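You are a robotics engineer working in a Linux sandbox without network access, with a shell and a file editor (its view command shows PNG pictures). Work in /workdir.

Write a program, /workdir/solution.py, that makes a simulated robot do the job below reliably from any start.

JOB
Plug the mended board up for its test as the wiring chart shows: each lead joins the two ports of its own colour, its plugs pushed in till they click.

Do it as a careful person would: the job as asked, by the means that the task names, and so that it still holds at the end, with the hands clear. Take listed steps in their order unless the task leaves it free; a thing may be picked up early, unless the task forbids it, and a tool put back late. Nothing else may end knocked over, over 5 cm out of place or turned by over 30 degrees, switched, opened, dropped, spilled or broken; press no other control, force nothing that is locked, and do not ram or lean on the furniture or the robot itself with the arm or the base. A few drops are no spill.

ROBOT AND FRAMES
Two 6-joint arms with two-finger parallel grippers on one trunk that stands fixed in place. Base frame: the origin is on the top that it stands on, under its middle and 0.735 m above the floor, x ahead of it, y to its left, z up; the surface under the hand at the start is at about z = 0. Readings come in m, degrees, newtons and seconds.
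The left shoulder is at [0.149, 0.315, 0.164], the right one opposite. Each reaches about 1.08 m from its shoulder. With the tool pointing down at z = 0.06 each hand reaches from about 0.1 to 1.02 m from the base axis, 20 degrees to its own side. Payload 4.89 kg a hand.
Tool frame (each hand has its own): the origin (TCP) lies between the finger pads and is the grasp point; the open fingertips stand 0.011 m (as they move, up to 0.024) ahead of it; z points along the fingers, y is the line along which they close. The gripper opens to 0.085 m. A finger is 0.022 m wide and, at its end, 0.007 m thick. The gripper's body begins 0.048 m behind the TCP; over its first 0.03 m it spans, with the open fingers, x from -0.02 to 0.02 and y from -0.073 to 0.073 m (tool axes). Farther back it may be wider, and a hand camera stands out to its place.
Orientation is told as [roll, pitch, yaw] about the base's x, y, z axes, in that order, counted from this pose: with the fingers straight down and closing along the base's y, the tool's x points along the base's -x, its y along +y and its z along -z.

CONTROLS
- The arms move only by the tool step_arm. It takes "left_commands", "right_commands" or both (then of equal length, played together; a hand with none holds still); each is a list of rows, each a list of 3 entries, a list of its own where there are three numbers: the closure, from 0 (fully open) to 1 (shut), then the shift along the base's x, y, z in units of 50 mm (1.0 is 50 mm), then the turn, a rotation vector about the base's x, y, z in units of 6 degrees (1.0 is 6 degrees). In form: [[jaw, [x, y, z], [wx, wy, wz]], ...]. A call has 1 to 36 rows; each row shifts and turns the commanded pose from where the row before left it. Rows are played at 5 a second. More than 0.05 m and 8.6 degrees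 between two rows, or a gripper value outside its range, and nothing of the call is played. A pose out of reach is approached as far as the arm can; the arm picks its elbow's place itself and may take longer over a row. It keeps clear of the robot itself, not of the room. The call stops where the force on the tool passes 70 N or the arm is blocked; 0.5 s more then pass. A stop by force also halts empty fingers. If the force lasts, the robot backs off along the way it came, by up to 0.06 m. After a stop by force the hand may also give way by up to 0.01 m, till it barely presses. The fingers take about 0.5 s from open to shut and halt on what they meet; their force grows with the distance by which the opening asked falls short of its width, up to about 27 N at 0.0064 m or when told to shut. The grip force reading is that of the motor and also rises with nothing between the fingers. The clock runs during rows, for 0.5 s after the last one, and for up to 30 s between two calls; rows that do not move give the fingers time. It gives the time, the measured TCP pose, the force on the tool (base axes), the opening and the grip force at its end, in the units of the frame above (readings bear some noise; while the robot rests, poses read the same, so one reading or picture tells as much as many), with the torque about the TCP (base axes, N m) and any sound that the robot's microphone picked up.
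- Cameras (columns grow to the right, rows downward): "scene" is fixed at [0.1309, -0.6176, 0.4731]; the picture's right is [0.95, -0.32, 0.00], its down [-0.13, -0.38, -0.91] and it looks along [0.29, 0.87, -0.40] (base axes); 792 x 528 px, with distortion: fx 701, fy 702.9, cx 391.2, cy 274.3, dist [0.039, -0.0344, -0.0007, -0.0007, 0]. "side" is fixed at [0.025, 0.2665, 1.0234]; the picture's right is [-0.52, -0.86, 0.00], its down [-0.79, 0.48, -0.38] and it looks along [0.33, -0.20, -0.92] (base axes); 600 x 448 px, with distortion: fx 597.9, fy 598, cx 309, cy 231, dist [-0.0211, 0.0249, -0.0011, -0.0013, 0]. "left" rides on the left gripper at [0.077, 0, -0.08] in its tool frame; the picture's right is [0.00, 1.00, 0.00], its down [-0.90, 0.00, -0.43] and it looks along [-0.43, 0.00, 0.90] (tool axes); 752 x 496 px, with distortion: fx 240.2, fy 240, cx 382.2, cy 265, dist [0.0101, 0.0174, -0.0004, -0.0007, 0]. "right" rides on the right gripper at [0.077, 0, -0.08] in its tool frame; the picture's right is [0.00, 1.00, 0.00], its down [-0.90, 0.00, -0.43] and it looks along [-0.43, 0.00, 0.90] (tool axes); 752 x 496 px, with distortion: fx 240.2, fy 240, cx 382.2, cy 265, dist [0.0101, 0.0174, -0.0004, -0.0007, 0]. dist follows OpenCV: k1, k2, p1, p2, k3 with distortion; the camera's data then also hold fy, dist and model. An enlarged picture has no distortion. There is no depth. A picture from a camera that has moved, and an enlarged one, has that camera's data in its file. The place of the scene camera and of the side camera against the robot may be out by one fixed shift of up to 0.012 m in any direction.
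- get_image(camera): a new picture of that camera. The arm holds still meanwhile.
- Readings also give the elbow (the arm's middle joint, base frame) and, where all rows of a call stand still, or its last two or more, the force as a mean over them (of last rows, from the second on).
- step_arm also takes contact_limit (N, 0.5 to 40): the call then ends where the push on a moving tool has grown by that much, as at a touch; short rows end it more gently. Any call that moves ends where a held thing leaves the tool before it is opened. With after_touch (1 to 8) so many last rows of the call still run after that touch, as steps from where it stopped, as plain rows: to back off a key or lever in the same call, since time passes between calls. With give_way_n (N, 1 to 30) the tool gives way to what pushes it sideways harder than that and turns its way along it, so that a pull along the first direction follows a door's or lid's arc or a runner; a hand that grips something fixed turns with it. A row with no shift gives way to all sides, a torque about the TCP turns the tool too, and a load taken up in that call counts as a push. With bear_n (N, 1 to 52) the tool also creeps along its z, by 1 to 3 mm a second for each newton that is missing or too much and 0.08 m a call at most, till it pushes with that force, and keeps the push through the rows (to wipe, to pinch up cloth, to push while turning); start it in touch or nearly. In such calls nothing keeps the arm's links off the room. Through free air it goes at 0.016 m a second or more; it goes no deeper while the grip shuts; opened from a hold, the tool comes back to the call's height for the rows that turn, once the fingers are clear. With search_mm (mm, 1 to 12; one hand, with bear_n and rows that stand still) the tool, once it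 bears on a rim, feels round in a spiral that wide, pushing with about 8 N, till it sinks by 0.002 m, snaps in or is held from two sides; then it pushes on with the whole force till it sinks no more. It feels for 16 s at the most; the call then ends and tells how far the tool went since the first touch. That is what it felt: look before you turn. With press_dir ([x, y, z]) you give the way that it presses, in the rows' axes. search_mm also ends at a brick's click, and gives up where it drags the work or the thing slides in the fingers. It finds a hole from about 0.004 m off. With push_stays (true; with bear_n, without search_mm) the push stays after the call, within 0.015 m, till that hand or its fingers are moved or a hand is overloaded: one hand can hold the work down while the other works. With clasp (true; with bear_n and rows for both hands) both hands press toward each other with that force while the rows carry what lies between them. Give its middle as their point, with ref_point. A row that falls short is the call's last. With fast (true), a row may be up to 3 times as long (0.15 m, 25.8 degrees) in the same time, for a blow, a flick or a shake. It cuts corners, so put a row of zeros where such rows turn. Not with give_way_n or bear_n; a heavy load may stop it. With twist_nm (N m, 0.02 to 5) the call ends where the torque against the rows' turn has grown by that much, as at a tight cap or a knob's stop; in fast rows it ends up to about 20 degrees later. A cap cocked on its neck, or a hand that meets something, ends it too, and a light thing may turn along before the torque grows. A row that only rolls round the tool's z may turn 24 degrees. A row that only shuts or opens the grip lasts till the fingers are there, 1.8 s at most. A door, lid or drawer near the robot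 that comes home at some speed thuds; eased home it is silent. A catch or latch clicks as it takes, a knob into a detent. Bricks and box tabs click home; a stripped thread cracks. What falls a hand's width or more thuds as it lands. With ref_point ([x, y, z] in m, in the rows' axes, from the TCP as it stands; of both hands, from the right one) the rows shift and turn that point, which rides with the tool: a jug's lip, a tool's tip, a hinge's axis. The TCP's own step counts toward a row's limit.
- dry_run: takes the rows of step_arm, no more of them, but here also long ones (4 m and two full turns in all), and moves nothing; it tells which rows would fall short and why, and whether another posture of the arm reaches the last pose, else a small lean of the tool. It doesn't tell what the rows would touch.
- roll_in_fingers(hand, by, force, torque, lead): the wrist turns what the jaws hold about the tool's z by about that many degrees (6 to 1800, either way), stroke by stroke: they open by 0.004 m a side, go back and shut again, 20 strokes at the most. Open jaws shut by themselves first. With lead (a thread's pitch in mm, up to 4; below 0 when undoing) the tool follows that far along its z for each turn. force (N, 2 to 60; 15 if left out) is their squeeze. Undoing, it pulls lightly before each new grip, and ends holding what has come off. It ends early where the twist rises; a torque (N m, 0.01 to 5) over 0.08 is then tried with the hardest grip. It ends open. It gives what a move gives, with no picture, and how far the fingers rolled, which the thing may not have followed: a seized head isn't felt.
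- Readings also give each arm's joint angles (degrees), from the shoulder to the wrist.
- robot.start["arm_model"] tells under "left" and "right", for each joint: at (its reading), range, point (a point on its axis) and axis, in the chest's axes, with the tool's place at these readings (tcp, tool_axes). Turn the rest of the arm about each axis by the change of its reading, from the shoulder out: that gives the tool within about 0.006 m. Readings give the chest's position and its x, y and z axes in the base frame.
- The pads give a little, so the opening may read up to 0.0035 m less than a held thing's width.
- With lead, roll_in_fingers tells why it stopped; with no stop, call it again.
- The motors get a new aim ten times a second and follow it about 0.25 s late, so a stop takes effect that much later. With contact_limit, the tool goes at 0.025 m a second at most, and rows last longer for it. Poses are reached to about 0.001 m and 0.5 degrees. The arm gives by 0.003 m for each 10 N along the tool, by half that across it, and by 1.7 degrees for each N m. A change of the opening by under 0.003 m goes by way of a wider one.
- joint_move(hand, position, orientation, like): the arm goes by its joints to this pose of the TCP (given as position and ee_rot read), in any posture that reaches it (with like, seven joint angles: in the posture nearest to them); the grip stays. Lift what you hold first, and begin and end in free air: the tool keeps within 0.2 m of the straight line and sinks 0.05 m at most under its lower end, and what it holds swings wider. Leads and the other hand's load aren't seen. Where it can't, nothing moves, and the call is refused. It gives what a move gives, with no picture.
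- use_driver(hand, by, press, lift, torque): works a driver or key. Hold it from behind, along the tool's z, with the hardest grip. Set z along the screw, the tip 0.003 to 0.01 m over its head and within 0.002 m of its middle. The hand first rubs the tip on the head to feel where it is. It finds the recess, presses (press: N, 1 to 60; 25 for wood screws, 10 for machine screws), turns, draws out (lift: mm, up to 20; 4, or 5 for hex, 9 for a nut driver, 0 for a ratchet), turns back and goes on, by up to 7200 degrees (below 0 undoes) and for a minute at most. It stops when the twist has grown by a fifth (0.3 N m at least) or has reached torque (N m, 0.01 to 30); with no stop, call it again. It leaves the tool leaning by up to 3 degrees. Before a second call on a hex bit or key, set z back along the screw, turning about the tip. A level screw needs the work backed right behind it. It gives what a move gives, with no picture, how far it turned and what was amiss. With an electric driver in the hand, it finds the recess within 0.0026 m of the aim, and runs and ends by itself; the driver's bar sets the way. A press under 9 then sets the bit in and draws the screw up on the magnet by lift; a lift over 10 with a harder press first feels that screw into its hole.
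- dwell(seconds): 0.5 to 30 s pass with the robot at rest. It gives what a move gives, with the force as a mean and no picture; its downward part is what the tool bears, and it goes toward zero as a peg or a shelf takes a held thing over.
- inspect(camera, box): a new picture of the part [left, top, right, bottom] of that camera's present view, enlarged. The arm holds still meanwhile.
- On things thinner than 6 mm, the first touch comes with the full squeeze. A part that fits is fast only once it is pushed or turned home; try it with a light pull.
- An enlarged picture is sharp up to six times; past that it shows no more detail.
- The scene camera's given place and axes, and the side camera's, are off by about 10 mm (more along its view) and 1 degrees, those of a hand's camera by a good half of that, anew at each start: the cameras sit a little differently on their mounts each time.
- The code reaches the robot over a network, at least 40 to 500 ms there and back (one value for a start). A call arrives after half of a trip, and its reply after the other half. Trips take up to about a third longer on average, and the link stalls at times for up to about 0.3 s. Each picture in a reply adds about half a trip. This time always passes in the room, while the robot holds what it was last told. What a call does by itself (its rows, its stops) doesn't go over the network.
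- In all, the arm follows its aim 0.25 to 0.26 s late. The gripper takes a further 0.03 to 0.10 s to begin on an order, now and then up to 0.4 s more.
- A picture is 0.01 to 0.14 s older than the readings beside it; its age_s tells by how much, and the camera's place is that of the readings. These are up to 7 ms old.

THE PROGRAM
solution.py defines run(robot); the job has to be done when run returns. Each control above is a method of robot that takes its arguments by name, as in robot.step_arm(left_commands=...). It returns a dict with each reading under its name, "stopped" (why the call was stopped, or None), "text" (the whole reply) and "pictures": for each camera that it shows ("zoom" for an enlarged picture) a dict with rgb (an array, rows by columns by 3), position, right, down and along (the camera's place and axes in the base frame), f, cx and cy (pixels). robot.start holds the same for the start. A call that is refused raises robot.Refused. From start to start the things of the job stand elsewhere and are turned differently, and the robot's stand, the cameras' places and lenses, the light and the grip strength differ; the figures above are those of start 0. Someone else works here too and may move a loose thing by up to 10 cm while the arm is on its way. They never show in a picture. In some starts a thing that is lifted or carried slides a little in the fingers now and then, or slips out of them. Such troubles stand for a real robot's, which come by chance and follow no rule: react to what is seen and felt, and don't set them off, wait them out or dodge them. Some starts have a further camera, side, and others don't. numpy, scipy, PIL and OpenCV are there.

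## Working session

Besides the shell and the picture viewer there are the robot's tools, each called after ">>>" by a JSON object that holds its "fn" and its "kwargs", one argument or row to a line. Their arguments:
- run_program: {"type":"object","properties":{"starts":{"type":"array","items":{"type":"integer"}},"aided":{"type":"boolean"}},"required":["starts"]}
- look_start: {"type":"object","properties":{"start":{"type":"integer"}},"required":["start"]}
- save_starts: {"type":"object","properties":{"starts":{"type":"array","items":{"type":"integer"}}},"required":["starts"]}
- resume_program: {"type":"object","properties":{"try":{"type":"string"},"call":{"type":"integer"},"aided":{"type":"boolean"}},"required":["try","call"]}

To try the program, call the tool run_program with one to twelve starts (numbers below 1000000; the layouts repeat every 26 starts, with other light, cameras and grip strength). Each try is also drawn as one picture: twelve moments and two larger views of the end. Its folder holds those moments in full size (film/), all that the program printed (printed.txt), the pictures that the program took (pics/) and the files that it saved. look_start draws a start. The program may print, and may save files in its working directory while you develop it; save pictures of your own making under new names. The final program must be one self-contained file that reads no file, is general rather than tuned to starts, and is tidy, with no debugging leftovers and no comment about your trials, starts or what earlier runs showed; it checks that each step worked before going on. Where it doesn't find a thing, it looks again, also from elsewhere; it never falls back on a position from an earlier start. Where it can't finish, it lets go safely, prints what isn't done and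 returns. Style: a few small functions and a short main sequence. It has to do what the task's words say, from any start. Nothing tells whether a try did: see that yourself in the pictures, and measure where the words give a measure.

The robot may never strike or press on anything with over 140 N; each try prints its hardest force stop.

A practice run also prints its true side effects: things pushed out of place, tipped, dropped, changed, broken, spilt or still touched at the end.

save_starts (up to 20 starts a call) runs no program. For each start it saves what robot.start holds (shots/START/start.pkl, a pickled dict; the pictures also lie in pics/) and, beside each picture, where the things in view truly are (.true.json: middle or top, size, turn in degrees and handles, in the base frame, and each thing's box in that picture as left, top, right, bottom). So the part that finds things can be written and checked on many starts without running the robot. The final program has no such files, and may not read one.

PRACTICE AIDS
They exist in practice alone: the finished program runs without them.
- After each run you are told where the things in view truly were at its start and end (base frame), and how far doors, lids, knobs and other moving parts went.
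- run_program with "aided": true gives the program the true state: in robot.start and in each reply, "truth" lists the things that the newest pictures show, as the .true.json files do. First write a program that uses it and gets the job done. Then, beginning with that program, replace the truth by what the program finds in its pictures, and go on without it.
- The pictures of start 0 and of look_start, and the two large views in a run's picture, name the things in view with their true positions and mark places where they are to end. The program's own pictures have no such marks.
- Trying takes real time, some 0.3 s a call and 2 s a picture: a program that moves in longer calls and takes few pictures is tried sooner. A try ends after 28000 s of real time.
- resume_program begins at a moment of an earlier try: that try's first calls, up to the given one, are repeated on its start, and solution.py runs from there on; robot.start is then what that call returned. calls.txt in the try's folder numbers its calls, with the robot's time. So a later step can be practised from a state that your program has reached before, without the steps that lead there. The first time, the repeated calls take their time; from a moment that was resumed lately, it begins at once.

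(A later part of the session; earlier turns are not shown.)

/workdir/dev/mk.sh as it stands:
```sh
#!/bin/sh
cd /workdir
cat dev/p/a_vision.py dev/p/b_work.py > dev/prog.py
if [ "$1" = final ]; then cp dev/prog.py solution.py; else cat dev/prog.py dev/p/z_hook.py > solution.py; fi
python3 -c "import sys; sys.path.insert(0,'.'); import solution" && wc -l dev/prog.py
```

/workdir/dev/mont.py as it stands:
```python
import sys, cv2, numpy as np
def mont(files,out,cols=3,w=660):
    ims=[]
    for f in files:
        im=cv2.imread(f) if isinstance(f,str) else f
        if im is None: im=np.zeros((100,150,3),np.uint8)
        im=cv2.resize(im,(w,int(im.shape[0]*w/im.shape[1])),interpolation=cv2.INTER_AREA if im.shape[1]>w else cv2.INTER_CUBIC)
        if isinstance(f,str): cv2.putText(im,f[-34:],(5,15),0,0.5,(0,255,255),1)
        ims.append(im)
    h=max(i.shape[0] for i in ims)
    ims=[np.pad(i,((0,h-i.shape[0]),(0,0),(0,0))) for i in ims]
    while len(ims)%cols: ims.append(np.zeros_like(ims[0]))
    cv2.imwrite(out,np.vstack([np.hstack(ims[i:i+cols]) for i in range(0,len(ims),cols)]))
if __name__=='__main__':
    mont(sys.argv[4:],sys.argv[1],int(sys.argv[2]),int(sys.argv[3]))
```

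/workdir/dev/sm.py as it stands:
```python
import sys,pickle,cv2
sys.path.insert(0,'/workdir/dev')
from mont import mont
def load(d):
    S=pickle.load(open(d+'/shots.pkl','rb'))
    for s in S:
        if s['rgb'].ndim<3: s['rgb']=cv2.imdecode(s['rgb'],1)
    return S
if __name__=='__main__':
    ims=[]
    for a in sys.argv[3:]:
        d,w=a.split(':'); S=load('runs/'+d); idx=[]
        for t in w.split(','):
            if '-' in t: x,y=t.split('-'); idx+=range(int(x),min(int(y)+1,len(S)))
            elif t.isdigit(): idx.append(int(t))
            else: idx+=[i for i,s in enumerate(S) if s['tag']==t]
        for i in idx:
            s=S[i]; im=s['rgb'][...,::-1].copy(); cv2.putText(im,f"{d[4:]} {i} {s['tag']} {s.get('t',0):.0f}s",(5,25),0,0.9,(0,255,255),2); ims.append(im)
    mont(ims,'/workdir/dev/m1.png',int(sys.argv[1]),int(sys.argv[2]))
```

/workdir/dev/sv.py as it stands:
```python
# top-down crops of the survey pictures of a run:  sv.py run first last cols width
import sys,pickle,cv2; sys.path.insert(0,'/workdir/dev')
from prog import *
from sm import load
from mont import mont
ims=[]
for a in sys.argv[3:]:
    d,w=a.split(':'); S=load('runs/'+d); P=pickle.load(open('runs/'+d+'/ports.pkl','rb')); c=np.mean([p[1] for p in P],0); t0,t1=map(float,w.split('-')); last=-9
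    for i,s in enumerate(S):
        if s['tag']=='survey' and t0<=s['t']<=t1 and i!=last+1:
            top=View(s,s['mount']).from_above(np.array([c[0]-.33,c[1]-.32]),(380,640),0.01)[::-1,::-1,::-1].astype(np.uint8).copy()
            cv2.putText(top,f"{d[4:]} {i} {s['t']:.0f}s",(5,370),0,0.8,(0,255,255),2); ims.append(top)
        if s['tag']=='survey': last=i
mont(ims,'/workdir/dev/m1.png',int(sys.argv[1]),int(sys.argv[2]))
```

View /workdir/runs/044_start7820/film.png

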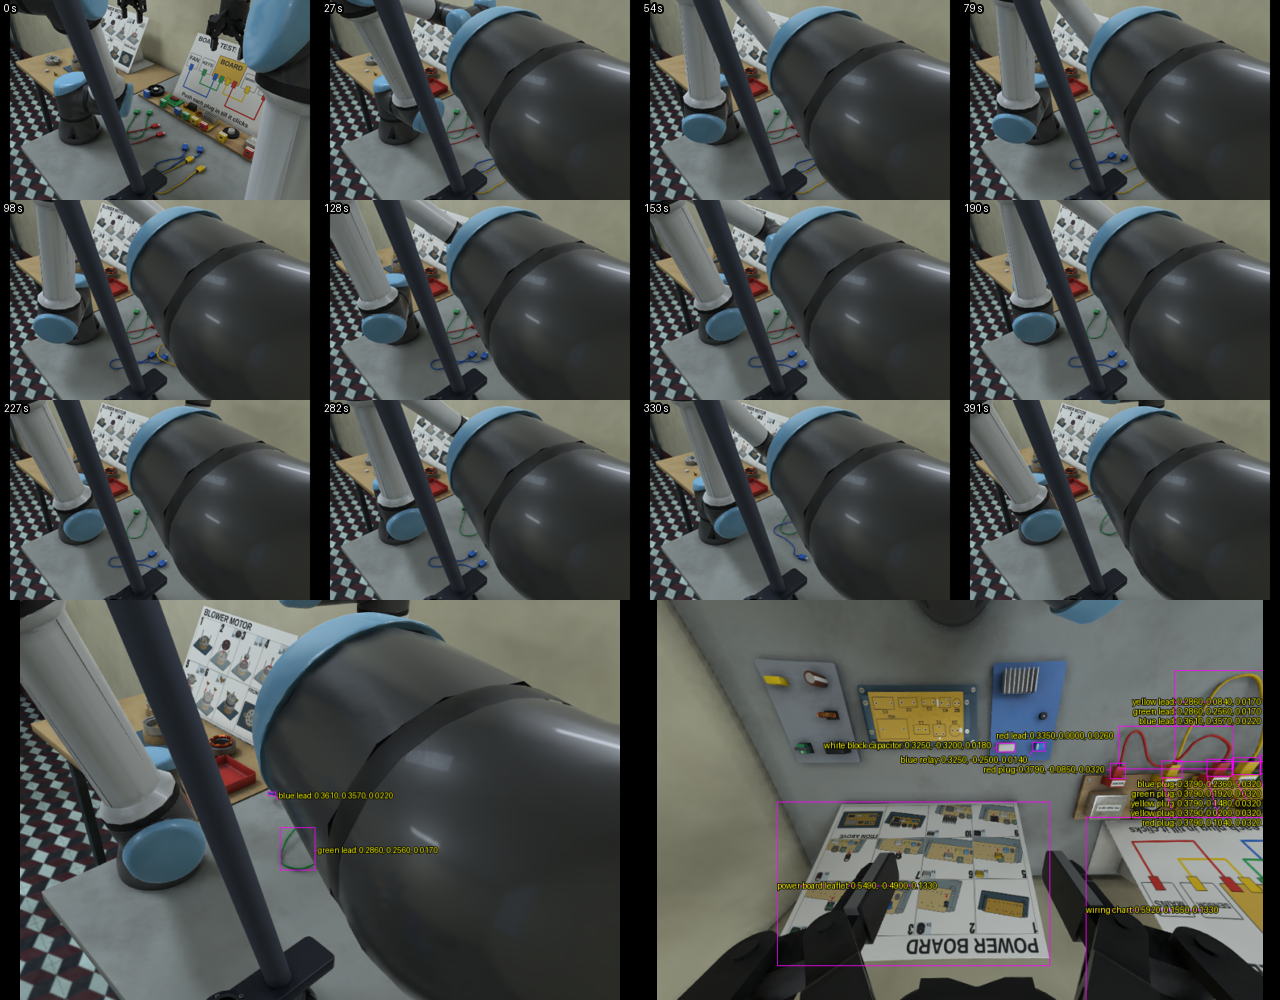

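```bash
cd /workdir; cat dev/p/z_hook.py; echo ------; cat dev/p/z_slip.py; echo ------; cat dev/p/z_stress.py
```

```text
# ================= development hook (not part of the final program)
import pickle, time as _time, traceback
np.set_printoptions(suppress=True, linewidth=200, precision=4)
RESUME = False
SHOTS, STATE = [], {"truth": None, "t": 0}
def log(*a): print(*a, file=open('log.txt', 'a'))
def _tp(colour=None):
    return [(t['name'][0], t['centre'], t['yaw'] + 90, t['tilt']) for t in STATE['truth'] or [] if t['name'].endswith(' plug') and (colour is None or t['name'].startswith(colour))]
def _near(colour, p):
    c = _tp(colour)
    return min(c, key=lambda t: np.linalg.norm(np.array(t[1]) - p)) if c else None
class _Robot:
    def __init__(s, r): s.r = r; s.start = r.start; s.Refused = r.Refused; s.n = 0
    def __getattr__(s, k):
        f = getattr(s.r, k)
        def g(**kw):
            o = f(**kw)
            if k in ('get_image', 'inspect'):
                STATE['truth'] = o.get('truth'); STATE['pic'] = list(o['pictures'].values())[0]
            if k == 'step_arm':
                h = 'left' if 'left_commands' in kw else 'right'; STATE['t'] = o['time_s']
                ex = [l[:110] for l in o['text'].split('\n') if not l.startswith(('left_', 'right_', 'chest', 'time_s', 'truth')) and 'joints allow' not in l]
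                log('    mv', o['time_s'], h[0], len(kw[h + '_commands']), np.array(o[h + '_position']), o[h + '_ee_rot'][::-1], o[h + '_gripper_width'], o[h + '_contact_force'], *ex)
            return o
        return g
def _wrap(name, show):
    f = globals()[name]
    def g(*a, **k):
        t = _time.process_time(); o = f(*a, **k); log(f"{name} t={STATE['t']}", show(o, *a), f"[{_time.process_time() - t:.1f}s]"); return o
    globals()[name] = g
def _shot(f):
    def g(arm, *a):
        v = f(arm, *a); import sys
        p = dict(v.picture); p['rgb'] = cv2.imencode('.png', p['rgb'])[1]
        p.update(tag=sys._getframe(1).f_code.co_name, truth=STATE['truth'], tcp=arm.position, rot=turn(*arm.angles).as_matrix(), width=arm.width, mount=arm.mount, t=STATE['t'], cam='left')
        SHOTS.append(p); log(f"  shot {len(SHOTS) - 1} {p['tag']}"); return v
    return g
Arm.look, Arm.look_at = _shot(Arm.look), _shot(Arm.look_at)
def _p(p): return f"{p.colour[0]}({p.middle[0]:.3f},{p.middle[1]:.3f},{p.yaw:.0f}|{p.score:.2f})"
def _board(o, *a):
    if o: STATE['board'] = o; return f"{o.origin} {o.yaw:.2f} mount {a[0].mount}"
_wrap('find_board', _board)
_wrap('survey', lambda o, *a: ' '.join(map(_p, o.plugs)))
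_wrap('next_step', lambda o, *a: o and f"{_p(o[0])} -> {o[1] and o[1].seat}")
_wrap('choose_grip', lambda o, v, b, p, f: f"{_p(p)} {tuple(o)} true {_near(p.colour, p.middle)}")
_wrap('choose_pose', lambda o, *a: o)
_wrap('take', lambda o, *a: o)
_wrap('unplug', lambda o, *a: o)
_wrap('lay_down', lambda o, a, h, s, *y: s)
_wrap('work_kink_out', lambda o, *a: a[-1])
_wrap('hoist', lambda o, a, h, l, g: f'{o} {l} {g}')
_wrap('held_pose', lambda o, v, c, p, r: f"{(o[0] * 1000).round(1)} {o[1]:.1f} n={o[2]} true {(t := _near(c, p)) and ((r.inv().apply(t[1] - p) * 1000).round(1), t[2:])}")
_wrap('plug_in', lambda o, a, h, p: f"{'OK' if p.plugged else 'FAILED'} {o}")
_wrap('plug_stands_out', lambda o, v, p: f"{p.colour} {o and round(o * 1000, 1)} seat {p.seat} true {_near(p.colour, p.seat)}")
if RESUME:
    _fb = find_board
    def find_board(arm):
        b = _fb(arm); check_ports(arm, b); return b
_run = run
def run(robot):
    try: _run(_Robot(robot))
    except Exception: log(traceback.format_exc()); print(traceback.format_exc()[-600:])
    b = STATE.get('board')
    pickle.dump(SHOTS, open('shots.pkl', 'wb'))
    if b: pickle.dump([(p.colour, p.seat, p.yaw) for p in b.ports], open('ports.pkl', 'wb'))
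------

# ---- development: injected drops
_ga = _Robot.__getattr__
def _slip_getattr(s, k):
    f = _ga(s, k)
    if k != 'step_arm': return f
    def g(**kw):
        if 'rng' not in STATE: STATE['rng'] = np.random.default_rng(int(abs(s.start['left_position'][0] * 1e4 + s.start['right_position'][1] * 1e5)))
        rng, rows = STATE['rng'], kw.get('left_commands')
        if rows and len(kw) == 1 and rows[0][0] == 1 and STATE.get('w', 0) > 0.002 and STATE.get('w') < 0.023 and len(rows) > 1 and any(np.any(r[1]) for r in rows) and STATE.get('drops', 0) < 5 and rng.random() < 0.13:
            n = int(rng.integers(1, len(rows))); STATE['drops'] = STATE.get('drops', 0) + 1
            o = dict(f(left_commands=rows[:n] + [[0.55, [0, 0, 0], [0, 0, 0]]] * 3))
            o = dict(f(left_commands=[[1, [0, 0, 0], [0, 0, 0]]] * 3))
            log('INJECTED left the tool', np.array(o['left_position']), o['left_gripper_width'])
            o['text'] += ' left the tool'; o['stopped'] = 'left the tool'
        else: o = f(**kw)
        STATE['w'] = o['left_gripper_width']
        return o
    return g
_Robot.__getattr__ = _slip_getattr
------

_tangled = tangled
def tangled(table, plug):
    import sys
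    return sys._getframe(1).f_code.co_name == 'deliver' and STATE.setdefault('h' + plug.colour, []).append(1) is None and len(STATE['h' + plug.colour]) <= (2 if plug.colour == 'blue' else 1) or _tangled(table, plug)
```

```bash
cd /workdir; dev/mk.sh && cat dev/p/z_slip.py >> solution.py; tail -3 solution.py
```

```text
861 dev/prog.py
        return o
    return g
_Robot.__getattr__ = _slip_getattr
```

>>> {"fn": "run_program", "kwargs": {
  "starts": [7800,7801,7802,7805,7806,7807,7811,7822],
  "aided": true
}}

```text
start 7800: the program ran to its end; ended at 448 s after 255 calls; force stops 0; side effects: none; picture: runs/045_start7800/film.png
truly, at the start (base frame, m): blue lead middle [0.258, 0.0, 0.003]; blue plug middle [0.348, 0.046, 0.006], turned -78.0 degrees; blue plug middle [0.359, -0.005, 0.006], turned -78.0 degrees; green lead middle [0.154, 0.295, 0.003]; green plug middle [0.234, 0.358, 0.006], turned -67.0 degrees; green plug middle [0.254, 0.31, 0.006], turned -67.0 degrees; yellow lead middle [0.246, -0.086, 0.003]; yellow plug middle [0.341, -0.051, 0.006], turned -85.0 degrees; yellow plug middle [0.346, -0.103, 0.006], turned -85.0 degrees; red lead middle [0.218, 0.211, 0.003]; red plug middle [0.312, 0.249, 0.006], turned -83.0 degrees; red plug middle [0.319, 0.198, 0.006], turned -83.0 degrees; wiring chart middle [0.591, 0.166, 0.133], turned -90.0 degrees; red scrap tray middle [0.32, 0.595, 0.014], turned -90.0 degrees; new copper stator middle [0.41, 0.715, 0.019], turned -90.0 degrees; blue relay middle [0.325, -0.25, 0.014], turned -90.0 degrees
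truly, at the end (base frame, m): blue lead middle [0.305, 0.333, 0.031]; blue plug middle [0.379, 0.236, 0.032], turned -90.0 degrees; blue plug middle [0.379, 0.425, 0.032], turned -90.0 degrees; green lead middle [0.286, 0.256, 0.017]; green plug middle [0.379, 0.32, 0.032], turned -90.0 degrees; green plug middle [0.379, 0.192, 0.032], turned -90.0 degrees; yellow lead middle [0.286, 0.084, 0.017]; yellow plug middle [0.379, 0.148, 0.032], turned -90.0 degrees; yellow plug middle [0.379, 0.02, 0.032], turned -90.0 degrees; red lead middle [0.306, 0.009, 0.03]; red plug middle [0.379, -0.085, 0.032], turned -90.0 degrees; red plug middle [0.379, 0.104, 0.033], turned -89.0 degrees; wiring chart middle [0.591, 0.166, 0.133], turned -90.0 degrees; power board leaflet middle [0.549, -0.49, 0.133], turned -90.0 degrees; white block capacitor middle [0.325, -0.32, 0.018], turned -90.0 degrees; finned heat sink middle [0.215, -0.305, 0.02], turned -90.0 degrees
All four leads are plugged in.

start 7801: the program ran to its end; ended at 580 s after 336 calls; force stops 0; side effects: none; picture: runs/045_start7801/film.png
truly, at the start (base frame, m): blue lead middle [0.271, 0.096, 0.003]; blue plug middle [0.367, 0.126, 0.006], turned -87.0 degrees; blue plug middle [0.37, 0.074, 0.006], turned -87.0 degrees; green lead middle [0.223, 0.346, 0.003]; green plug middle [0.298, 0.414, 0.006], turned -63.0 degrees; green plug middle [0.322, 0.368, 0.006], turned -62.0 degrees; yellow lead middle [0.301, -0.13, 0.003]; yellow plug middle [0.389, -0.081, 0.006], turned -76.0 degrees; yellow plug middle [0.402, -0.132, 0.006], turned -76.0 degrees; red lead middle [0.294, 0.212, 0.003]; red plug middle [0.394, 0.221, 0.006], turned -99.0 degrees; red plug middle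 [0.386, 0.17, 0.006], turned -99.0 degrees; red scrap tray middle [0.37, 0.595, 0.014], turned -90.0 degrees; new copper stator middle [0.46, 0.715, 0.019], turned -90.0 degrees; wiring chart middle [0.649, 0.153, 0.133], turned -90.0 degrees; burnt stator middle [0.285, 0.715, 0.019], turned -90.0 degrees
truly, at the end (base frame, m): blue lead middle [0.359, 0.341, 0.031]; blue plug middle [0.429, 0.236, 0.032], turned -90.0 degrees; blue plug middle [0.429, 0.425, 0.032], turned -90.0 degrees; green lead middle [0.336, 0.256, 0.017]; green plug middle [0.429, 0.32, 0.032], turned -90.0 degrees; green plug middle [0.429, 0.192, 0.032], turned -90.0 degrees; yellow lead middle [0.336, 0.081, 0.019]; yellow plug middle [0.429, 0.02, 0.032], turned 90.0 degrees; yellow plug middle [0.429, 0.148, 0.032], turned 90.0 degrees; red lead middle [0.353, 0.012, 0.034]; red plug middle [0.429, -0.085, 0.032], turned -90.0 degrees; red plug middle [0.429, 0.104, 0.032], turned -90.0 degrees; wiring chart middle [0.649, 0.153, 0.133], turned -90.0 degrees; white block capacitor middle [0.375, -0.32, 0.018], turned -90.0 degrees; finned heat sink middle [0.265, -0.305, 0.02], turned -90.0 degrees; blue parts carrier middle [0.32, -0.285, 0.005], turned -90.0 degrees
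All four leads are plugged in.

start 7802: the program ran to its end; ended at 724 s after 398 calls; force stops 0; side effects: none; picture: runs/045_start7802/film.png
truly, at the start (base frame, m): blue lead middle [0.283, 0.191, 0.003]; blue plug middle [0.38, 0.22, 0.006], turned -88.0 degrees; blue plug middle [0.382, 0.168, 0.006], turned -88.0 degrees; green lead middle [0.268, 0.429, 0.003]; green plug middle [0.367, 0.412, 0.006], turned -115.0 degrees; green plug middle [0.345, 0.365, 0.006], turned -115.0 degrees; yellow lead middle [0.238, 0.05, 0.003]; yellow plug middle [0.339, 0.06, 0.006], turned -99.0 degrees; yellow plug middle [0.33, 0.009, 0.006], turned -99.0 degrees; red lead middle [0.25, 0.334, 0.003]; red plug middle [0.345, 0.302, 0.006], turned -124.0 degrees; red plug middle [0.317, 0.259, 0.006], turned -124.0 degrees; red scrap tray middle [0.37, 0.645, 0.014], turned -90.0 degrees; new copper stator middle [0.46, 0.765, 0.019], turned -90.0 degrees; wiring chart middle [0.646, 0.252, 0.133], turned -89.0 degrees; blue relay middle [0.375, -0.2, 0.014], turned -90.0 degrees
truly, at the end (base frame, m): blue lead middle [0.362, 0.397, 0.029]; blue plug middle [0.429, 0.286, 0.032], turned -90.0 degrees; blue plug middle [0.429, 0.475, 0.032], turned -90.0 degrees; green lead middle [0.336, 0.306, 0.017]; green plug middle [0.429, 0.37, 0.032], turned -90.0 degrees; green plug middle [0.429, 0.242, 0.032], turned -90.0 degrees; yellow lead middle [0.337, 0.135, 0.014]; yellow plug middle [0.429, 0.198, 0.032], turned -90.0 degrees; yellow plug middle [0.429, 0.07, 0.032], turned -90.0 degrees; red lead middle [0.355, 0.059, 0.03]; red plug middle [0.429, -0.035, 0.032], turned -90.0 degrees; red plug middle [0.429, 0.154, 0.032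], turned -90.0 degrees; wiring chart middle [0.646, 0.252, 0.133], turned -89.0 degrees; white block capacitor middle [0.375, -0.27, 0.018], turned -90.0 degrees; power board leaflet middle [0.599, -0.44, 0.133], turned -90.0 degrees; finned heat sink middle [0.265, -0.255, 0.02], turned -90.0 degrees
All four leads are plugged in.

start 7805: the program ran to its end; ended at 653 s after 352 calls; force stops 0; side effects: none; picture: runs/045_start7805/film.png
truly, at the start (base frame, m): blue lead middle [0.274, 0.069, 0.003]; blue plug middle [0.37, 0.112, 0.006], turned -78.0 degrees; blue plug middle [0.369, 0.064, 0.006], turned -74.0 degrees; green lead middle [0.234, 0.319, 0.004]; green plug middle [0.325, 0.352, 0.006], turned -86.0 degrees; green plug middle [0.336, 0.307, 0.006], turned -86.0 degrees; yellow lead middle [0.303, -0.022, 0.003]; yellow plug middle [0.401, -0.002, 0.006], turned -95.0 degrees; yellow plug middle [0.4, -0.051, 0.006], turned -95.0 degrees; red lead middle [0.291, 0.258, 0.003]; red plug middle [0.391, 0.259, 0.006], turned -106.0 degrees; red plug middle [0.38, 0.208, 0.006], turned -105.0 degrees; wiring chart middle [0.645, 0.166, 0.133], turned -88.0 degrees; red scrap tray middle [0.37, 0.595, 0.014], turned -90.0 degrees; new copper stator middle [0.46, 0.715, 0.019], turned -90.0 degrees; burnt stator middle [0.285, 0.715, 0.019], turned -90.0 degrees
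truly, at the end (base frame, m): blue lead middle [0.358, 0.34, 0.03]; blue plug middle [0.429, 0.236, 0.032], turned -90.0 degrees; blue plug middle [0.429, 0.425, 0.032], turned -90.0 degrees; green lead middle [0.336, 0.256, 0.016]; green plug middle [0.429, 0.32, 0.032], turned -90.0 degrees; green plug middle [0.429, 0.192, 0.032], turned -90.0 degrees; yellow lead middle [0.434, 0.058, 0.022]; yellow plug middle [0.429, 0.148, 0.032], turned 92.0 degrees; yellow plug middle [0.429, 0.02, 0.032], turned 90.0 degrees; red lead middle [0.357, 0.01, 0.024]; red plug middle [0.429, -0.085, 0.032], turned -90.0 degrees; red plug middle [0.429, 0.104, 0.032], turned -90.0 degrees; wiring chart middle [0.645, 0.166, 0.133], turned -88.0 degrees; white block capacitor middle [0.375, -0.32, 0.018], turned -90.0 degrees; finned heat sink middle [0.265, -0.305, 0.02], turned -90.0 degrees; blue parts carrier middle [0.32, -0.285, 0.005], turned -90.0 degrees
All four leads are plugged in.

start 7806: the program ran to its end; ended at 376 s after 244 calls; force stops 0; side effects: none; picture: runs/045_start7806/film.png
truly, at the start (base frame, m): blue lead middle [0.264, 0.053, 0.003]; blue plug middle [0.35, 0.106, 0.006], turned -73.0 degrees; blue plug middle [0.365, 0.056, 0.006], turned -73.0 degrees; green lead middle [0.263, 0.368, 0.003]; green plug middle [0.354, 0.409, 0.006], turned -80.0 degrees; green plug middle [0.364, 0.359, 0.006], turned -85.0 degrees; yellow lead middle [0.216, -0.066, 0.003]; yellow plug middle [0.309, -0.025, 0.006], turned -81.0 degrees; yellow plug middle [0.317, -0.076, 0.006], turned -81.0 degrees; red lead middle [0.193, 0.254, 0.003]; red plug middle [0.28, 0.294, 0.006], turned -82.0 degrees; red plug middle [0.297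, 0.255, 0.006], turned -81.0 degrees; red scrap tray middle [0.32, 0.595, 0.014], turned -90.0 degrees; wiring chart middle [0.6, 0.162, 0.133], turned -89.0 degrees; new copper stator middle [0.41, 0.715, 0.019], turned -90.0 degrees; burnt stator middle [0.235, 0.715, 0.019], turned -90.0 degrees
truly, at the end (base frame, m): blue lead middle [0.308, 0.335, 0.032]; blue plug middle [0.379, 0.236, 0.032], turned -90.0 degrees; blue plug middle [0.379, 0.425, 0.032], turned -90.0 degrees; green lead middle [0.286, 0.255, 0.016]; green plug middle [0.379, 0.32, 0.032], turned -90.0 degrees; green plug middle [0.379, 0.192, 0.032], turned -90.0 degrees; yellow lead middle [0.286, 0.084, 0.016]; yellow plug middle [0.379, 0.148, 0.032], turned -90.0 degrees; yellow plug middle [0.379, 0.02, 0.032], turned -90.0 degrees; red lead middle [0.305, 0.01, 0.03]; red plug middle [0.379, -0.085, 0.032], turned -90.0 degrees; red plug middle [0.379, 0.104, 0.032], turned -90.0 degrees; wiring chart middle [0.6, 0.162, 0.133], turned -89.0 degrees; white block capacitor middle [0.325, -0.32, 0.018], turned -90.0 degrees; power board leaflet middle [0.549, -0.49, 0.133], turned -90.0 degrees; blue relay middle [0.325, -0.25, 0.014], turned -90.0 degrees
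All four leads are plugged in.

start 7807: the program ran to its end; ended at 621 s after 373 calls; force stops 0; side effects: none; picture: runs/045_start7807/film.png
truly, at the start (base frame, m): blue lead middle [0.267, 0.067, 0.003]; blue plug middle [0.368, 0.062, 0.006], turned -108.0 degrees; blue plug middle [0.352, 0.013, 0.006], turned -108.0 degrees; green lead middle [0.259, 0.382, 0.003]; green plug middle [0.333, 0.451, 0.006], turned -62.0 degrees; green plug middle [0.357, 0.404, 0.006], turned -62.0 degrees; yellow lead middle [0.174, -0.015, 0.003]; yellow plug middle [0.269, 0.019, 0.006], turned -85.0 degrees; yellow plug middle [0.273, -0.032, 0.006], turned -85.0 degrees; red lead middle [0.193, 0.19, 0.003]; red plug middle [0.274, 0.251, 0.006], turned -68.0 degrees; red plug middle [0.294, 0.203, 0.006], turned -68.0 degrees; red scrap tray middle [0.32, 0.595, 0.014], turned -90.0 degrees; new copper stator middle [0.41, 0.715, 0.019], turned -90.0 degrees; wiring chart middle [0.593, 0.17, 0.133], turned -90.0 degrees; burnt stator middle [0.235, 0.715, 0.019], turned -90.0 degrees
truly, at the end (base frame, m): blue lead middle [0.306, 0.334, 0.031]; blue plug middle [0.379, 0.236, 0.032], turned -90.0 degrees; blue plug middle [0.379, 0.425, 0.032], turned -90.0 degrees; green lead middle [0.286, 0.256, 0.016]; green plug middle [0.379, 0.32, 0.032], turned -90.0 degrees; green plug middle [0.379, 0.192, 0.032], turned -90.0 degrees; yellow lead middle [0.285, 0.083, 0.02]; yellow plug middle [0.379, 0.148, 0.032], turned -89.0 degrees; yellow plug middle [0.379, 0.02, 0.032], turned -92.0 degrees; red lead middle [0.306, 0.01, 0.031]; red plug middle [0.379, -0.085, 0.033], turned -90.0 degrees; red plug middle [0.379, 0.104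, 0.032], turned -90.0 degrees; wiring chart middle [0.593, 0.17, 0.133], turned -90.0 degrees; power board leaflet middle [0.549, -0.49, 0.133], turned -90.0 degrees; white block capacitor middle [0.325, -0.32, 0.018], turned -90.0 degrees; finned heat sink middle [0.215, -0.305, 0.02], turned -90.0 degrees
All four leads are plugged in.

start 7811: the program ran to its end; ended at 699 s after 373 calls; force stops 0; side effects: none; picture: runs/045_start7811/film.png
truly, at the start (base frame, m): blue lead middle [0.247, 0.133, 0.003]; blue plug middle [0.347, 0.125, 0.006], turned -109.0 degrees; blue plug middle [0.33, 0.076, 0.006], turned -109.0 degrees; green lead middle [0.254, 0.462, 0.003]; green plug middle [0.355, 0.461, 0.006], turned -106.0 degrees; green plug middle [0.341, 0.411, 0.006], turned -106.0 degrees; yellow lead middle [0.125, 0.096, 0.003]; yellow plug middle [0.223, 0.07, 0.006], turned -120.0 degrees; yellow plug middle [0.196, 0.025, 0.006], turned -120.0 degrees; red lead middle [0.179, 0.255, 0.003]; red plug middle [0.28, 0.267, 0.006], turned -98.0 degrees; red plug middle [0.272, 0.216, 0.006], turned -98.0 degrees; wiring chart middle [0.596, 0.247, 0.133], turned -90.0 degrees; red scrap tray middle [0.32, 0.645, 0.014], turned -90.0 degrees; new copper stator middle [0.41, 0.765, 0.019], turned -90.0 degrees; blue relay middle [0.325, -0.2, 0.014], turned -90.0 degrees
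truly, at the end (base frame, m): blue lead middle [0.317, 0.403, 0.024]; blue plug middle [0.379, 0.475, 0.032], turned 90.0 degrees; blue plug middle [0.379, 0.286, 0.033], turned 90.0 degrees; green lead middle [0.286, 0.308, 0.016]; green plug middle [0.379, 0.37, 0.032], turned -90.0 degrees; green plug middle [0.379, 0.242, 0.032], turned -90.0 degrees; yellow lead middle [0.286, 0.135, 0.015]; yellow plug middle [0.379, 0.198, 0.032], turned -90.0 degrees; yellow plug middle [0.379, 0.07, 0.032], turned -90.0 degrees; red lead middle [0.305, 0.06, 0.03]; red plug middle [0.379, -0.035, 0.032], turned -90.0 degrees; red plug middle [0.379, 0.154, 0.032], turned -90.0 degrees; wiring chart middle [0.596, 0.247, 0.133], turned -90.0 degrees; power board leaflet middle [0.549, -0.44, 0.133], turned -90.0 degrees; white block capacitor middle [0.325, -0.27, 0.018], turned -90.0 degrees; finned heat sink middle [0.215, -0.255, 0.02], turned -90.0 degrees
All four leads are plugged in.

start 7822: the program ran to its end; ended at 867 s after 458 calls; force stops 0; side effects: none; picture: runs/045_start7822/film.png
truly, at the start (base frame, m): blue lead middle [0.23, 0.074, 0.003]; blue plug middle [0.331, 0.072, 0.006], turned -106.0 degrees; blue plug middle [0.317, 0.022, 0.006], turned -106.0 degrees; green lead middle [0.242, 0.458, 0.003]; green plug middle [0.343, 0.457, 0.006], turned -106.0 degrees; green plug middle [0.329, 0.407, 0.006], turned -106.0 degrees; yellow lead middle [0.193, -0.051, 0.003]; yellow plug middle [0.291, -0.027, 0.006], turned -92.0 degrees; yellow plug middle [0.29, -0.079, 0.006], turned -92.0 degrees; red lead middle [0.195, 0.216, 0.003]; red plug middle [0.296, 0.22, 0.006], turned -103.0 degrees; red plug middle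 [0.285, 0.169, 0.006], turned -103.0 degrees; wiring chart middle [0.603, 0.18, 0.133], turned -89.0 degrees; new copper stator middle [0.41, 0.715, 0.019], turned -90.0 degrees; red scrap tray middle [0.32, 0.595, 0.014], turned -90.0 degrees; blower motor leaflet middle [0.584, 0.88, 0.133], turned -90.0 degrees
truly, at the end (base frame, m): blue lead middle [0.306, 0.334, 0.032]; blue plug middle [0.379, 0.236, 0.032], turned -90.0 degrees; blue plug middle [0.379, 0.425, 0.032], turned -90.0 degrees; green lead middle [0.286, 0.256, 0.017]; green plug middle [0.379, 0.32, 0.032], turned -90.0 degrees; green plug middle [0.379, 0.192, 0.032], turned -90.0 degrees; yellow lead middle [0.347, 0.063, 0.012]; yellow plug middle [0.379, 0.02, 0.032], turned -90.0 degrees; yellow plug middle [0.379, 0.148, 0.031], turned -90.0 degrees; red lead middle [0.294, 0.009, 0.016]; red plug middle [0.379, -0.085, 0.032], turned 90.0 degrees; red plug middle [0.379, 0.104, 0.032], turned 90.0 degrees; wiring chart middle [0.603, 0.18, 0.133], turned -89.0 degrees; power board leaflet middle [0.549, -0.49, 0.133], turned -90.0 degrees; white block capacitor middle [0.325, -0.32, 0.018], turned -90.0 degrees; finned heat sink middle [0.215, -0.305, 0.02], turned -90.0 degrees
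All four leads are plugged in.
```

```bash
cd /workdir; python3 dev/sum.py 045 | cut -c1-600; grep -c INJECTED runs/045_*/log.txt; grep -c work_kink_out runs/045_*/log.txt; grep -h "plug_stands_out" runs/045_start7822/log.txt runs/045_start7805/log.txt | cut -c1-200
```

```text
045_start7800  b b Y. Y!DROP Y(-3,0,34)[lean25]!stop<n9,p-23> R. R. g[lean25] G[lean25]!DROP!miss@298 G(-3,0,34)[lean25]<n10,p-24> G. B. B.++++++++
045_start7801  b!stop b r Y!DROP Y(-3,0,34)[lean25] Y(-10,0,34)!thud!DROP^! Y[lean25][yaw-128]!thud!DROP^! Y(-3,0,34)^<n10,p-11> Y!DROP!fail@306 Y(-3,0,34)[lean25]!stop!DROP!miss@331 Y<n10,p-10> R. R. g[lean25] G. G. B. B.++++++++
045_start7802  b!DROP b b b b b!DROP b b b b!DROP!miss@302 b(-3,0,34)[lean25] b Y!DROP Y(-3,0,34)[lean25]!thud!DROP^! Y(-10,0,27)!stop!miss@430 Y(-10,4,27)[lean25]^<n9,p-15> Y. R. R. G. G. B(-5,0,27). B.++++++++
045_start7805  b b Y!DROP Y(-3,0,34)[lean25]!DROP Y(-10,0,34)^!DROP Y[lean25]!thud!DROP^! Y(-3,4,27)^!DROP!fail@266 Y(-10,0,27)[lean25]^<n10,p-25> Y<n8,p-27>!fail@339!stop Y(-3,4,34)[lean25]<n9,p-30> R. R. g G. G. B<n9,p-15>!fail@543 B(-3,0,34)[lean25]^<n10,p-24> B.++++++++
045_start7806  b b!DROP!miss@80 b(-3,0,34)[lean25] Y. Y!DROP!miss@149 Y(-3,0,34)[lean25]<n10,p-26> r R. R. G. G<n10,p-14> B. B<n10,p-7>++++++++
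045_start7807  b!DROP b b(-3,0,27)!stop!miss@101 b[lean25]!DROP b(-5,0,27) b(-3,0,27)!stop!miss@164 b(-3,4,27)[lean25] Y. Y. b(-5,4,27)[yaw-152]!miss@275 b(-3,4,34)[lean25]!DROP!miss@298 b(-5,4,34)^ r!DROP!miss@360 r(-3,0,34)[lean25] R!DROP!miss@403 R(-3,0,34)[lean25]<n9,p-27> R. g G. G. B. B.++++++++
045_start7811  b b(-32,0,20)!stop r!DROP!miss@124 r(-3,0,34)[lean25]!DROP!miss@147 r!DROP^! r Y^. Y!DROP Y(-3,0,34)[lean25]<n8,p-24> R. R. G. G!DROP!fail@417 G(-3,0,34)[lean25]<n9,p-25> B B(-3,0,34)[lean25] B(-10,0,34)^ B(-3,0,34)[lean25]^!stop B(-5,0,27)^<n9,p18> B[lean25][yaw-123]<n10,p-24>++++++++
045_start7822  b b Y!DROP!fail@117 Y(-3,0,34)[lean25]!stop!DROP!miss@143 Y(-10,0,34)!thud!DROP^! Y[lean25][yaw-148]^!DROP Y(-3,0,34)^<n10,p7>!DROP!fail@271 Y(-5,0,27)[lean25]!stop!miss@291 R. R. G. G. B. B(-5,0,27). Y(-10,0,27)!pop^<n10,p6> None None None+++++ Y[yaw-156]<n10,p7> R(-5,4,34)[yaw130]^ R(-3,0,34) R[yaw-134]^. R[yaw-184] R(-3,0,34)[lean25]!reach~flex R(-10,0,34)!reach~flex R[lean25]<n9,p-20>++++++++
runs/045_start7800/log.txt:2
runs/045_start7801/log.txt:5
runs/045_start7802/log.txt:5
runs/045_start7805/log.txt:5
runs/045_start7806/log.txt:2
runs/045_start7807/log.txt:5
runs/045_start7811/log.txt:5
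runs/045_start7822/log.txt:5
runs/045_start7800/log.txt:0
runs/045_start7801/log.txt:0
runs/045_start7802/log.txt:0
runs/045_start7805/log.txt:0
runs/045_start7806/log.txt:0
runs/045_start7807/log.txt:0
runs/045_start7811/log.txt:0
runs/045_start7822/log.txt:2
plug_stands_out t=520.2 red None seat [ 0.3779 -0.0852  0.0325] true ('r', [0.259, 0.066, 0.01], -3.0, 64) [0.1s]
plug_stands_out t=522.6 yellow None seat [0.3777 0.0199 0.0325] true ('y', [0.379, 0.148, 0.032], 0.0, 89) [0.1s]
plug_stands_out t=524.7 red None seat [0.3777 0.104  0.0325] true ('r', [0.308, 0.13, 0.011], -51.0, 79) [0.1s]
plug_stands_out t=526.7 yellow -0.3 seat [0.3777 0.1479 0.0325] true ('y', [0.379, 0.148, 0.032], 0.0, 89) [0.1s]
plug_stands_out t=528.7 green -0.0 seat [0.3776 0.192  0.0325] true ('g', [0.379, 0.192, 0.032], 0.0, 89) [0.1s]
plug_stands_out t=530.6 blue 0.1 seat [0.3776 0.236  0.0325] true ('b', [0.379, 0.236, 0.032], 0.0, 90) [0.1s]
plug_stands_out t=532.8 green -0.3 seat [0.3775 0.3199 0.0325] true ('g', [0.379, 0.32, 0.032], 0.0, 89) [0.1s]
plug_stands_out t=535.0 blue -0.1 seat [0.3772 0.4249 0.0325] true ('b', [0.379, 0.425, 0.032], 0.0, 90) [0.1s]
plug_stands_out t=849.0 red 0.4 seat [ 0.3779 -0.0852  0.0325] true ('r', [0.379, -0.085, 0.032], 180.0, 92) [0.1s]
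plug_stands_out t=851.4 yellow 0.1 seat [0.3777 0.0199 0.0325] true ('y', [0.379, 0.02, 0.032], 0.0, 89) [0.1s]
plug_stands_out t=853.5 red 0.2 seat [0.3777 0.104  0.0325] true ('r', [0.379, 0.104, 0.032], 180.0, 90) [0.1s]
plug_stands_out t=855.5 yellow -0.0 seat [0.3777 0.1479 0.0325] true ('y', [0.379, 0.148, 0.031], 0.0, 92) [0.1s]
plug_stands_out t=857.4 green -0.0 seat [0.3776 0.192  0.0325] true ('g', [0.379, 0.192, 0.032], 0.0, 89) [0.1s]
plug_stands_out t=859.3 blue -0.3 seat [0.3776 0.236  0.0325] true ('b', [0.379, 0.236, 0.032], 0.0, 90) [0.1s]
plug_stands_out t=861.5 green -0.1 seat [0.3775 0.3199 0.0325] true ('g', [0.379, 0.32, 0.032], 0.0, 89) [0.1s]
plug_stands_out t=863.6 blue -0.3 seat [0.3772 0.4249 0.0325] true ('b', [0.379, 0.425, 0.032], 0.0, 90) [0.1s]
plug_stands_out t=634.8 red 0.1 seat [ 0.4275 -0.0845  0.0325] true ('r', [0.429, -0.085, 0.032], 0.0, 89) [0.1s]
plug_stands_out t=637.0 yellow -0.0 seat [0.4276 0.0205 0.0325] true ('y', [0.429, 0.02, 0.032], 180.0, 90) [0.1s]
plug_stands_out t=639.3 red 0.1 seat [0.4276 0.1045 0.0325] true ('r', [0.429, 0.104, 0.032], 0.0, 90) [0.1s]
plug_stands_out t=641.4 yellow -0.0 seat [0.4275 0.1484 0.0325] true ('y', [0.429, 0.148, 0.032], 182.0, 89) [0.1s]
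plug_stands_out t=643.4 green 0.1 seat [0.4275 0.1924 0.0325] true ('g', [0.429, 0.192, 0.032], 0.0, 90) [0.1s]
plug_stands_out t=645.5 blue -0.2 seat [0.4276 0.2364 0.0325] true ('b', [0.429, 0.236, 0.032], 0.0, 90) [0.1s]
plug_stands_out t=647.8 green -0.2 seat [0.4276 0.3204 0.0325] true ('g', [0.429, 0.32, 0.032], 0.0, 90) [0.1s]
plug_stands_out t=650.2 blue 0.2 seat [0.4277 0.4254 0.0325] true ('b', [0.429, 0.425, 0.032], 0.0, 89) [0.1s]
```

```bash
cd /workdir; grep -E "^(survey|next_step|lay_down|INJ)" runs/045_start7802/log.txt | cut -c1-250 | head -48; python3 dev/sv.py 4 400 045_start7802:0-360
```

```text
survey t=47.2 r(0.315,0.259,-34|1.31) r(0.344,0.302,-32|1.31) b(0.381,0.168,2|1.31) b(0.379,0.220,2|1.29) y(0.338,0.060,-9|1.27) g(0.344,0.365,-24|1.27) y(0.329,0.009,-10|1.23) g(0.365,0.413,-22|1.22) [1.3s]
next_step t=47.2 b(0.381,0.168,2|1.31) -> None [0.2s]
INJECTED left the tool [0.306  0.1569 0.069 ] 0.0001
lay_down t=70.5 [0.2183 0.1397 0.006 ] [0.0s]
survey t=72.9 r(0.315,0.259,-33|1.32) r(0.344,0.302,-32|1.31) b(0.377,0.220,-3|1.30) b(0.332,0.133,-29|1.29) y(0.338,0.060,-9|1.28) g(0.344,0.365,-24|1.27) y(0.329,0.009,-10|1.23) g(0.366,0.414,-20|1.21) [1.3s]
next_step t=72.9 b(0.332,0.133,-29|1.29) -> None [0.2s]
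lay_down t=97.4 [0.2183 0.1397 0.006 ] [0.0s]
survey t=100.2 r(0.315,0.259,-34|1.32) r(0.344,0.302,-32|1.32) b(0.305,0.214,-14|1.31) y(0.337,0.060,-10|1.28) g(0.343,0.365,-24|1.27) b(0.223,0.134,-31|1.24) y(0.329,0.009,-10|1.23) g(0.365,0.414,-20|1.22) [0.9s]
next_step t=100.2 b(0.305,0.214,-14|1.31) -> None [0.1s]
lay_down t=123.2 [0.3083 0.1997 0.006 ] [0.0s]
survey t=125.9 r(0.315,0.259,-34|1.32) r(0.344,0.302,-32|1.31) b(0.306,0.200,-24|1.31) y(0.338,0.060,-9|1.28) g(0.344,0.365,-24|1.27) b(0.227,0.132,-40|1.24) y(0.330,0.009,-10|1.24) g(0.365,0.411,-26|1.22) [1.3s]
next_step t=125.9 b(0.306,0.200,-24|1.31) -> None [0.1s]
lay_down t=149.7 [0.3083 0.1997 0.006 ] [0.0s]
survey t=152.3 r(0.316,0.259,-34|1.32) b(0.308,0.201,-26|1.31) r(0.344,0.302,-32|1.31) y(0.338,0.060,-10|1.27) g(0.344,0.365,-24|1.27) b(0.228,0.132,-42|1.24) y(0.330,0.009,-10|1.24) g(0.364,0.411,-27|1.22) [1.2s]
next_step t=152.3 b(0.308,0.201,-26|1.31) -> None [0.1s]
lay_down t=175.9 [0.3083 0.1997 0.006 ] [0.0s]
survey t=178.6 r(0.315,0.259,-34|1.32) r(0.344,0.302,-32|1.31) b(0.307,0.199,-26|1.31) y(0.338,0.060,-10|1.27) g(0.344,0.365,-24|1.27) b(0.228,0.131,-44|1.24) y(0.329,0.009,-10|1.23) g(0.366,0.414,-20|1.21) [1.3s]
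next_step t=178.6 b(0.307,0.199,-26|1.31) -> None [0.1s]
INJECTED left the tool [0.3042 0.2014 0.0734] 0.0002
lay_down t=201.2 [0.3083 0.1997 0.006 ] [0.0s]
survey t=203.6 r(0.315,0.259,-33|1.32) b(0.303,0.196,-34|1.31) r(0.344,0.302,-32|1.31) g(0.343,0.365,-24|1.28) y(0.337,0.060,-9|1.27) b(0.228,0.131,-46|1.24) y(0.329,0.009,-11|1.24) g(0.365,0.413,-20|1.22) [1.3s]
next_step t=203.6 b(0.303,0.196,-34|1.31) -> None [0.1s]
lay_down t=227.8 [0.2983 0.1997 0.006 ] [0.0s]
survey t=230.4 r(0.316,0.259,-34|1.32) b(0.297,0.201,-26|1.31) r(0.344,0.302,-32|1.30) y(0.338,0.060,-10|1.28) g(0.343,0.365,-24|1.27) b(0.229,0.131,-43|1.26) y(0.329,0.009,-10|1.24) g(0.365,0.414,-21|1.22) [1.3s]
next_step t=230.4 b(0.297,0.201,-26|1.31) -> None [0.2s]
lay_down t=254.3 [0.2983 0.1997 0.006 ] [0.0s]
survey t=256.9 r(0.315,0.259,-34|1.32) r(0.344,0.302,-32|1.31) b(0.296,0.198,-24|1.30) y(0.338,0.060,-9|1.29) g(0.344,0.365,-24|1.27) b(0.229,0.130,-41|1.25) y(0.329,0.009,-12|1.24) g(0.365,0.413,-21|1.22) [1.2s]
next_step t=256.9 b(0.296,0.198,-24|1.30) -> None [0.1s]
lay_down t=280.2 [0.2983 0.1997 0.006 ] [0.0s]
survey t=282.8 r(0.315,0.259,-34|1.32) r(0.344,0.302,-32|1.32) b(0.296,0.199,-24|1.30) y(0.337,0.060,-9|1.29) g(0.343,0.365,-24|1.27) b(0.228,0.129,-42|1.25) y(0.329,0.009,-12|1.22) g(0.365,0.413,-21|1.22) [1.4s]
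next_step t=282.8 b(0.296,0.199,-24|1.30) -> None [0.1s]
INJECTED left the tool [0.2924 0.2021 0.0421] 0.0
survey t=305.2 y(0.338,0.060,-10|1.31) b(0.229,0.130,-40|1.30) y(0.329,0.009,-10|1.30) b(0.293,0.200,-28|1.27) r(0.315,0.259,-33|1.25) r(0.344,0.304,-29|1.21) g(0.344,0.368,-18|1.20) g(0.366,0.416,-15|1.18) [1.3s]
next_step t=305.2 b(0.293,0.200,-28|1.27) -> None [0.1s]
lay_down t=329.5 [0.2983 0.1997 0.006 ] [0.0s]
survey t=332.2 r(0.315,0.259,-34|1.33) r(0.344,0.302,-33|1.31) b(0.296,0.199,-24|1.30) y(0.338,0.060,-9|1.29) g(0.344,0.365,-24|1.27) b(0.229,0.129,-41|1.24) y(0.329,0.009,-12|1.23) g(0.365,0.414,-20|1.22) [1.1s]
next_step t=332.2 b(0.296,0.199,-24|1.30) -> None [0.1s]
lay_down t=356.2 [0.1883 0.1597 0.006 ] [0.0s]
survey t=359.2 r(0.315,0.259,-34|1.33) r(0.344,0.302,-32|1.31) y(0.338,0.060,-9|1.29) g(0.343,0.365,-24|1.27) b(0.207,0.129,14|1.27) b(0.186,0.159,0|1.27) y(0.329,0.009,-11|1.24) g(0.365,0.414,-20|1.22) [1.1s]
next_step t=359.2 y(0.338,0.060,-9|1.29) -> [0.4274 0.1978 0.0325] [0.0s]
INJECTED left the tool [0.3705 0.1633 0.0757] 0.0
lay_down t=382.6 [0.3874 0.1978 0.006 ] [0.0s]
survey t=384.7 y(0.334,0.010,-41|1.31) y(0.380,0.155,6|1.29) b(0.187,0.159,0|1.27) r(0.315,0.259,-32|1.26) r(0.344,0.304,-30|1.22) g(0.344,0.368,-18|1.20) g(0.366,0.416,-16|1.18) b(0.207,0.129,14|1.05) [1.5s]
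next_step t=384.7 y(0.380,0.155,6|1.29) -> [0.4274 0.1978 0.0325] [0.0s]
INJECTED left the tool [0.3523 0.1134 0.3888] 0.0
lay_down t=411.7 [0.3874 0.1978 0.006 ] [0.0s]
survey t=414.9 r(0.344,0.302,-34|1.33) g(0.344,0.365,-24|1.32) r(0.316,0.258,-34|1.31) g(0.365,0.412,-24|1.30) y(0.354,0.166,-10|1.26) b(0.206,0.128,12|1.16) y(0.326,0.160,-48|1.15) b(0.186,0.157,-0|1.05) [1.1s]
next_step t=414.9 y(0.326,0.160,-48|1.15) -> [0.4274 0.1978 0.0325] [0.0s]
```

```bash
cd /workdir; cat dev/t_plan.py; echo; cat dev/t_grip2.py; echo; cat dev/sv.py
```

```text
import sys,pickle,cv2,time,glob; sys.path.insert(0,'/workdir/dev')
from prog import *
from sm import load
class R: start=pickle.load(open('/workdir/shots/1/start.pkl','rb'))
def board_of(d):
    P=sorted(pickle.load(open(d+'/ports.pkl','rb')),key=lambda p:p[1][1])
    return Board([p[0] for p in P],np.array([p[1]+[.021,0,0] for p in P]))
def table_of(d,k=0):
    S=load(d); b=board_of(d); s=[s for s in S if s['tag']=='survey'][k]
    arm=Arm(R,'left'); arm.move=lambda *a,**k:True; arm.look=lambda:View(s,s['mount'])
    return arm,b,survey(arm,b,0),s
if __name__=='__main__':
  import os
  if not os.path.exists('/tmp/first.pkl'):
    F={}
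    for d in sorted(glob.glob('runs/01[78]*')+glob.glob('runs/02[14]*')):
        arm,b,T,s=table_of(d); F[int(d.split('start')[1])%26]=(b,T,s)
    pickle.dump(F,open('/tmp/first.pkl','wb'))
  F=pickle.load(open('/tmp/first.pkl','rb')); arm=Arm(R,'left')
  for k,(b,T,s) in sorted(F.items()):
    plug,port=next_step(arm,b,T,Effort(Counter(),defaultdict(list)))
    f=lambda p:(b.place(p)*100).round().astype(int)
    print(k,len(T.plugs),''.join(sorted({p.colour[0] for p in T.plugs if tangled(T,p)})),plug.colour[0],f(plug.middle),port and 'port','|',*[f"{f(p.middle)}->{f((sp:=parking_spot(arm,b,T,p)).middle)} {sp.cost:.2f}" for p in T.plugs if p.colour=='blue'])

import sys,pickle,cv2,glob,re; sys.path[:0]=['/workdir/dev','/tmp']
import numpy as np, old, prog as new
from sm import load
n=0
for d in sorted(sum((glob.glob(f'runs/{a}*') for a in sys.argv[1:]),[])):
    S=load(d); P=pickle.load(open(d+'/ports.pkl','rb')); L=open(d+'/log.txt').read()
    P=sorted(P,key=lambda p:p[1][1]); labels=np.array([p[1]+[.021,0,0] for p in P]); B=new.Board([p[0] for p in P],labels)
    for m in re.finditer(r'shot (\d+) take\nchoose_grip t=\S+ (\w)\((\S+?),(\S+?),(\S+?)\|',L):
        s=S[int(m[1])]; v=new.View(s,s['mount']); col=[c for c in new.COLOURS if c[0]==m[2]][0]
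        p=new.Plug(col,np.array([float(m[3]),float(m[4]),.006]),float(m[5]),1)
        a,b=old.choose_grip(v,B,p,[]),new.choose_grip(v,B,p,[]); n+=1
        if tuple(a)!=tuple(b): print(d[5:],m[1],col,tuple(a)[:4],tuple(b)[:4])
print(n)

# top-down crops of the survey pictures of a run:  sv.py run first last cols width
import sys,pickle,cv2; sys.path.insert(0,'/workdir/dev')
from prog import *
from sm import load
from mont import mont
ims=[]
for a in sys.argv[3:]:
    d,w=a.split(':'); S=load('runs/'+d); P=pickle.load(open('runs/'+d+'/ports.pkl','rb')); c=np.mean([p[1] for p in P],0); t0,t1=map(float,w.split('-')); last=-9
    for i,s in enumerate(S):
        if s['tag']=='survey' and t0<=s['t']<=t1 and i!=last+1:
            top=View(s,s['mount']).from_above(np.array([c[0]-.33,c[1]-.32]),(380,640),0.01)[::-1,::-1,::-1].astype(np.uint8).copy()
            cv2.putText(top,f"{d[4:]} {i} {s['t']:.0f}s",(5,370),0,0.8,(0,255,255),2); ims.append(top)
        if s['tag']=='survey': last=i
mont(ims,'/workdir/dev/m1.png',int(sys.argv[1]),int(sys.argv[2]))
```

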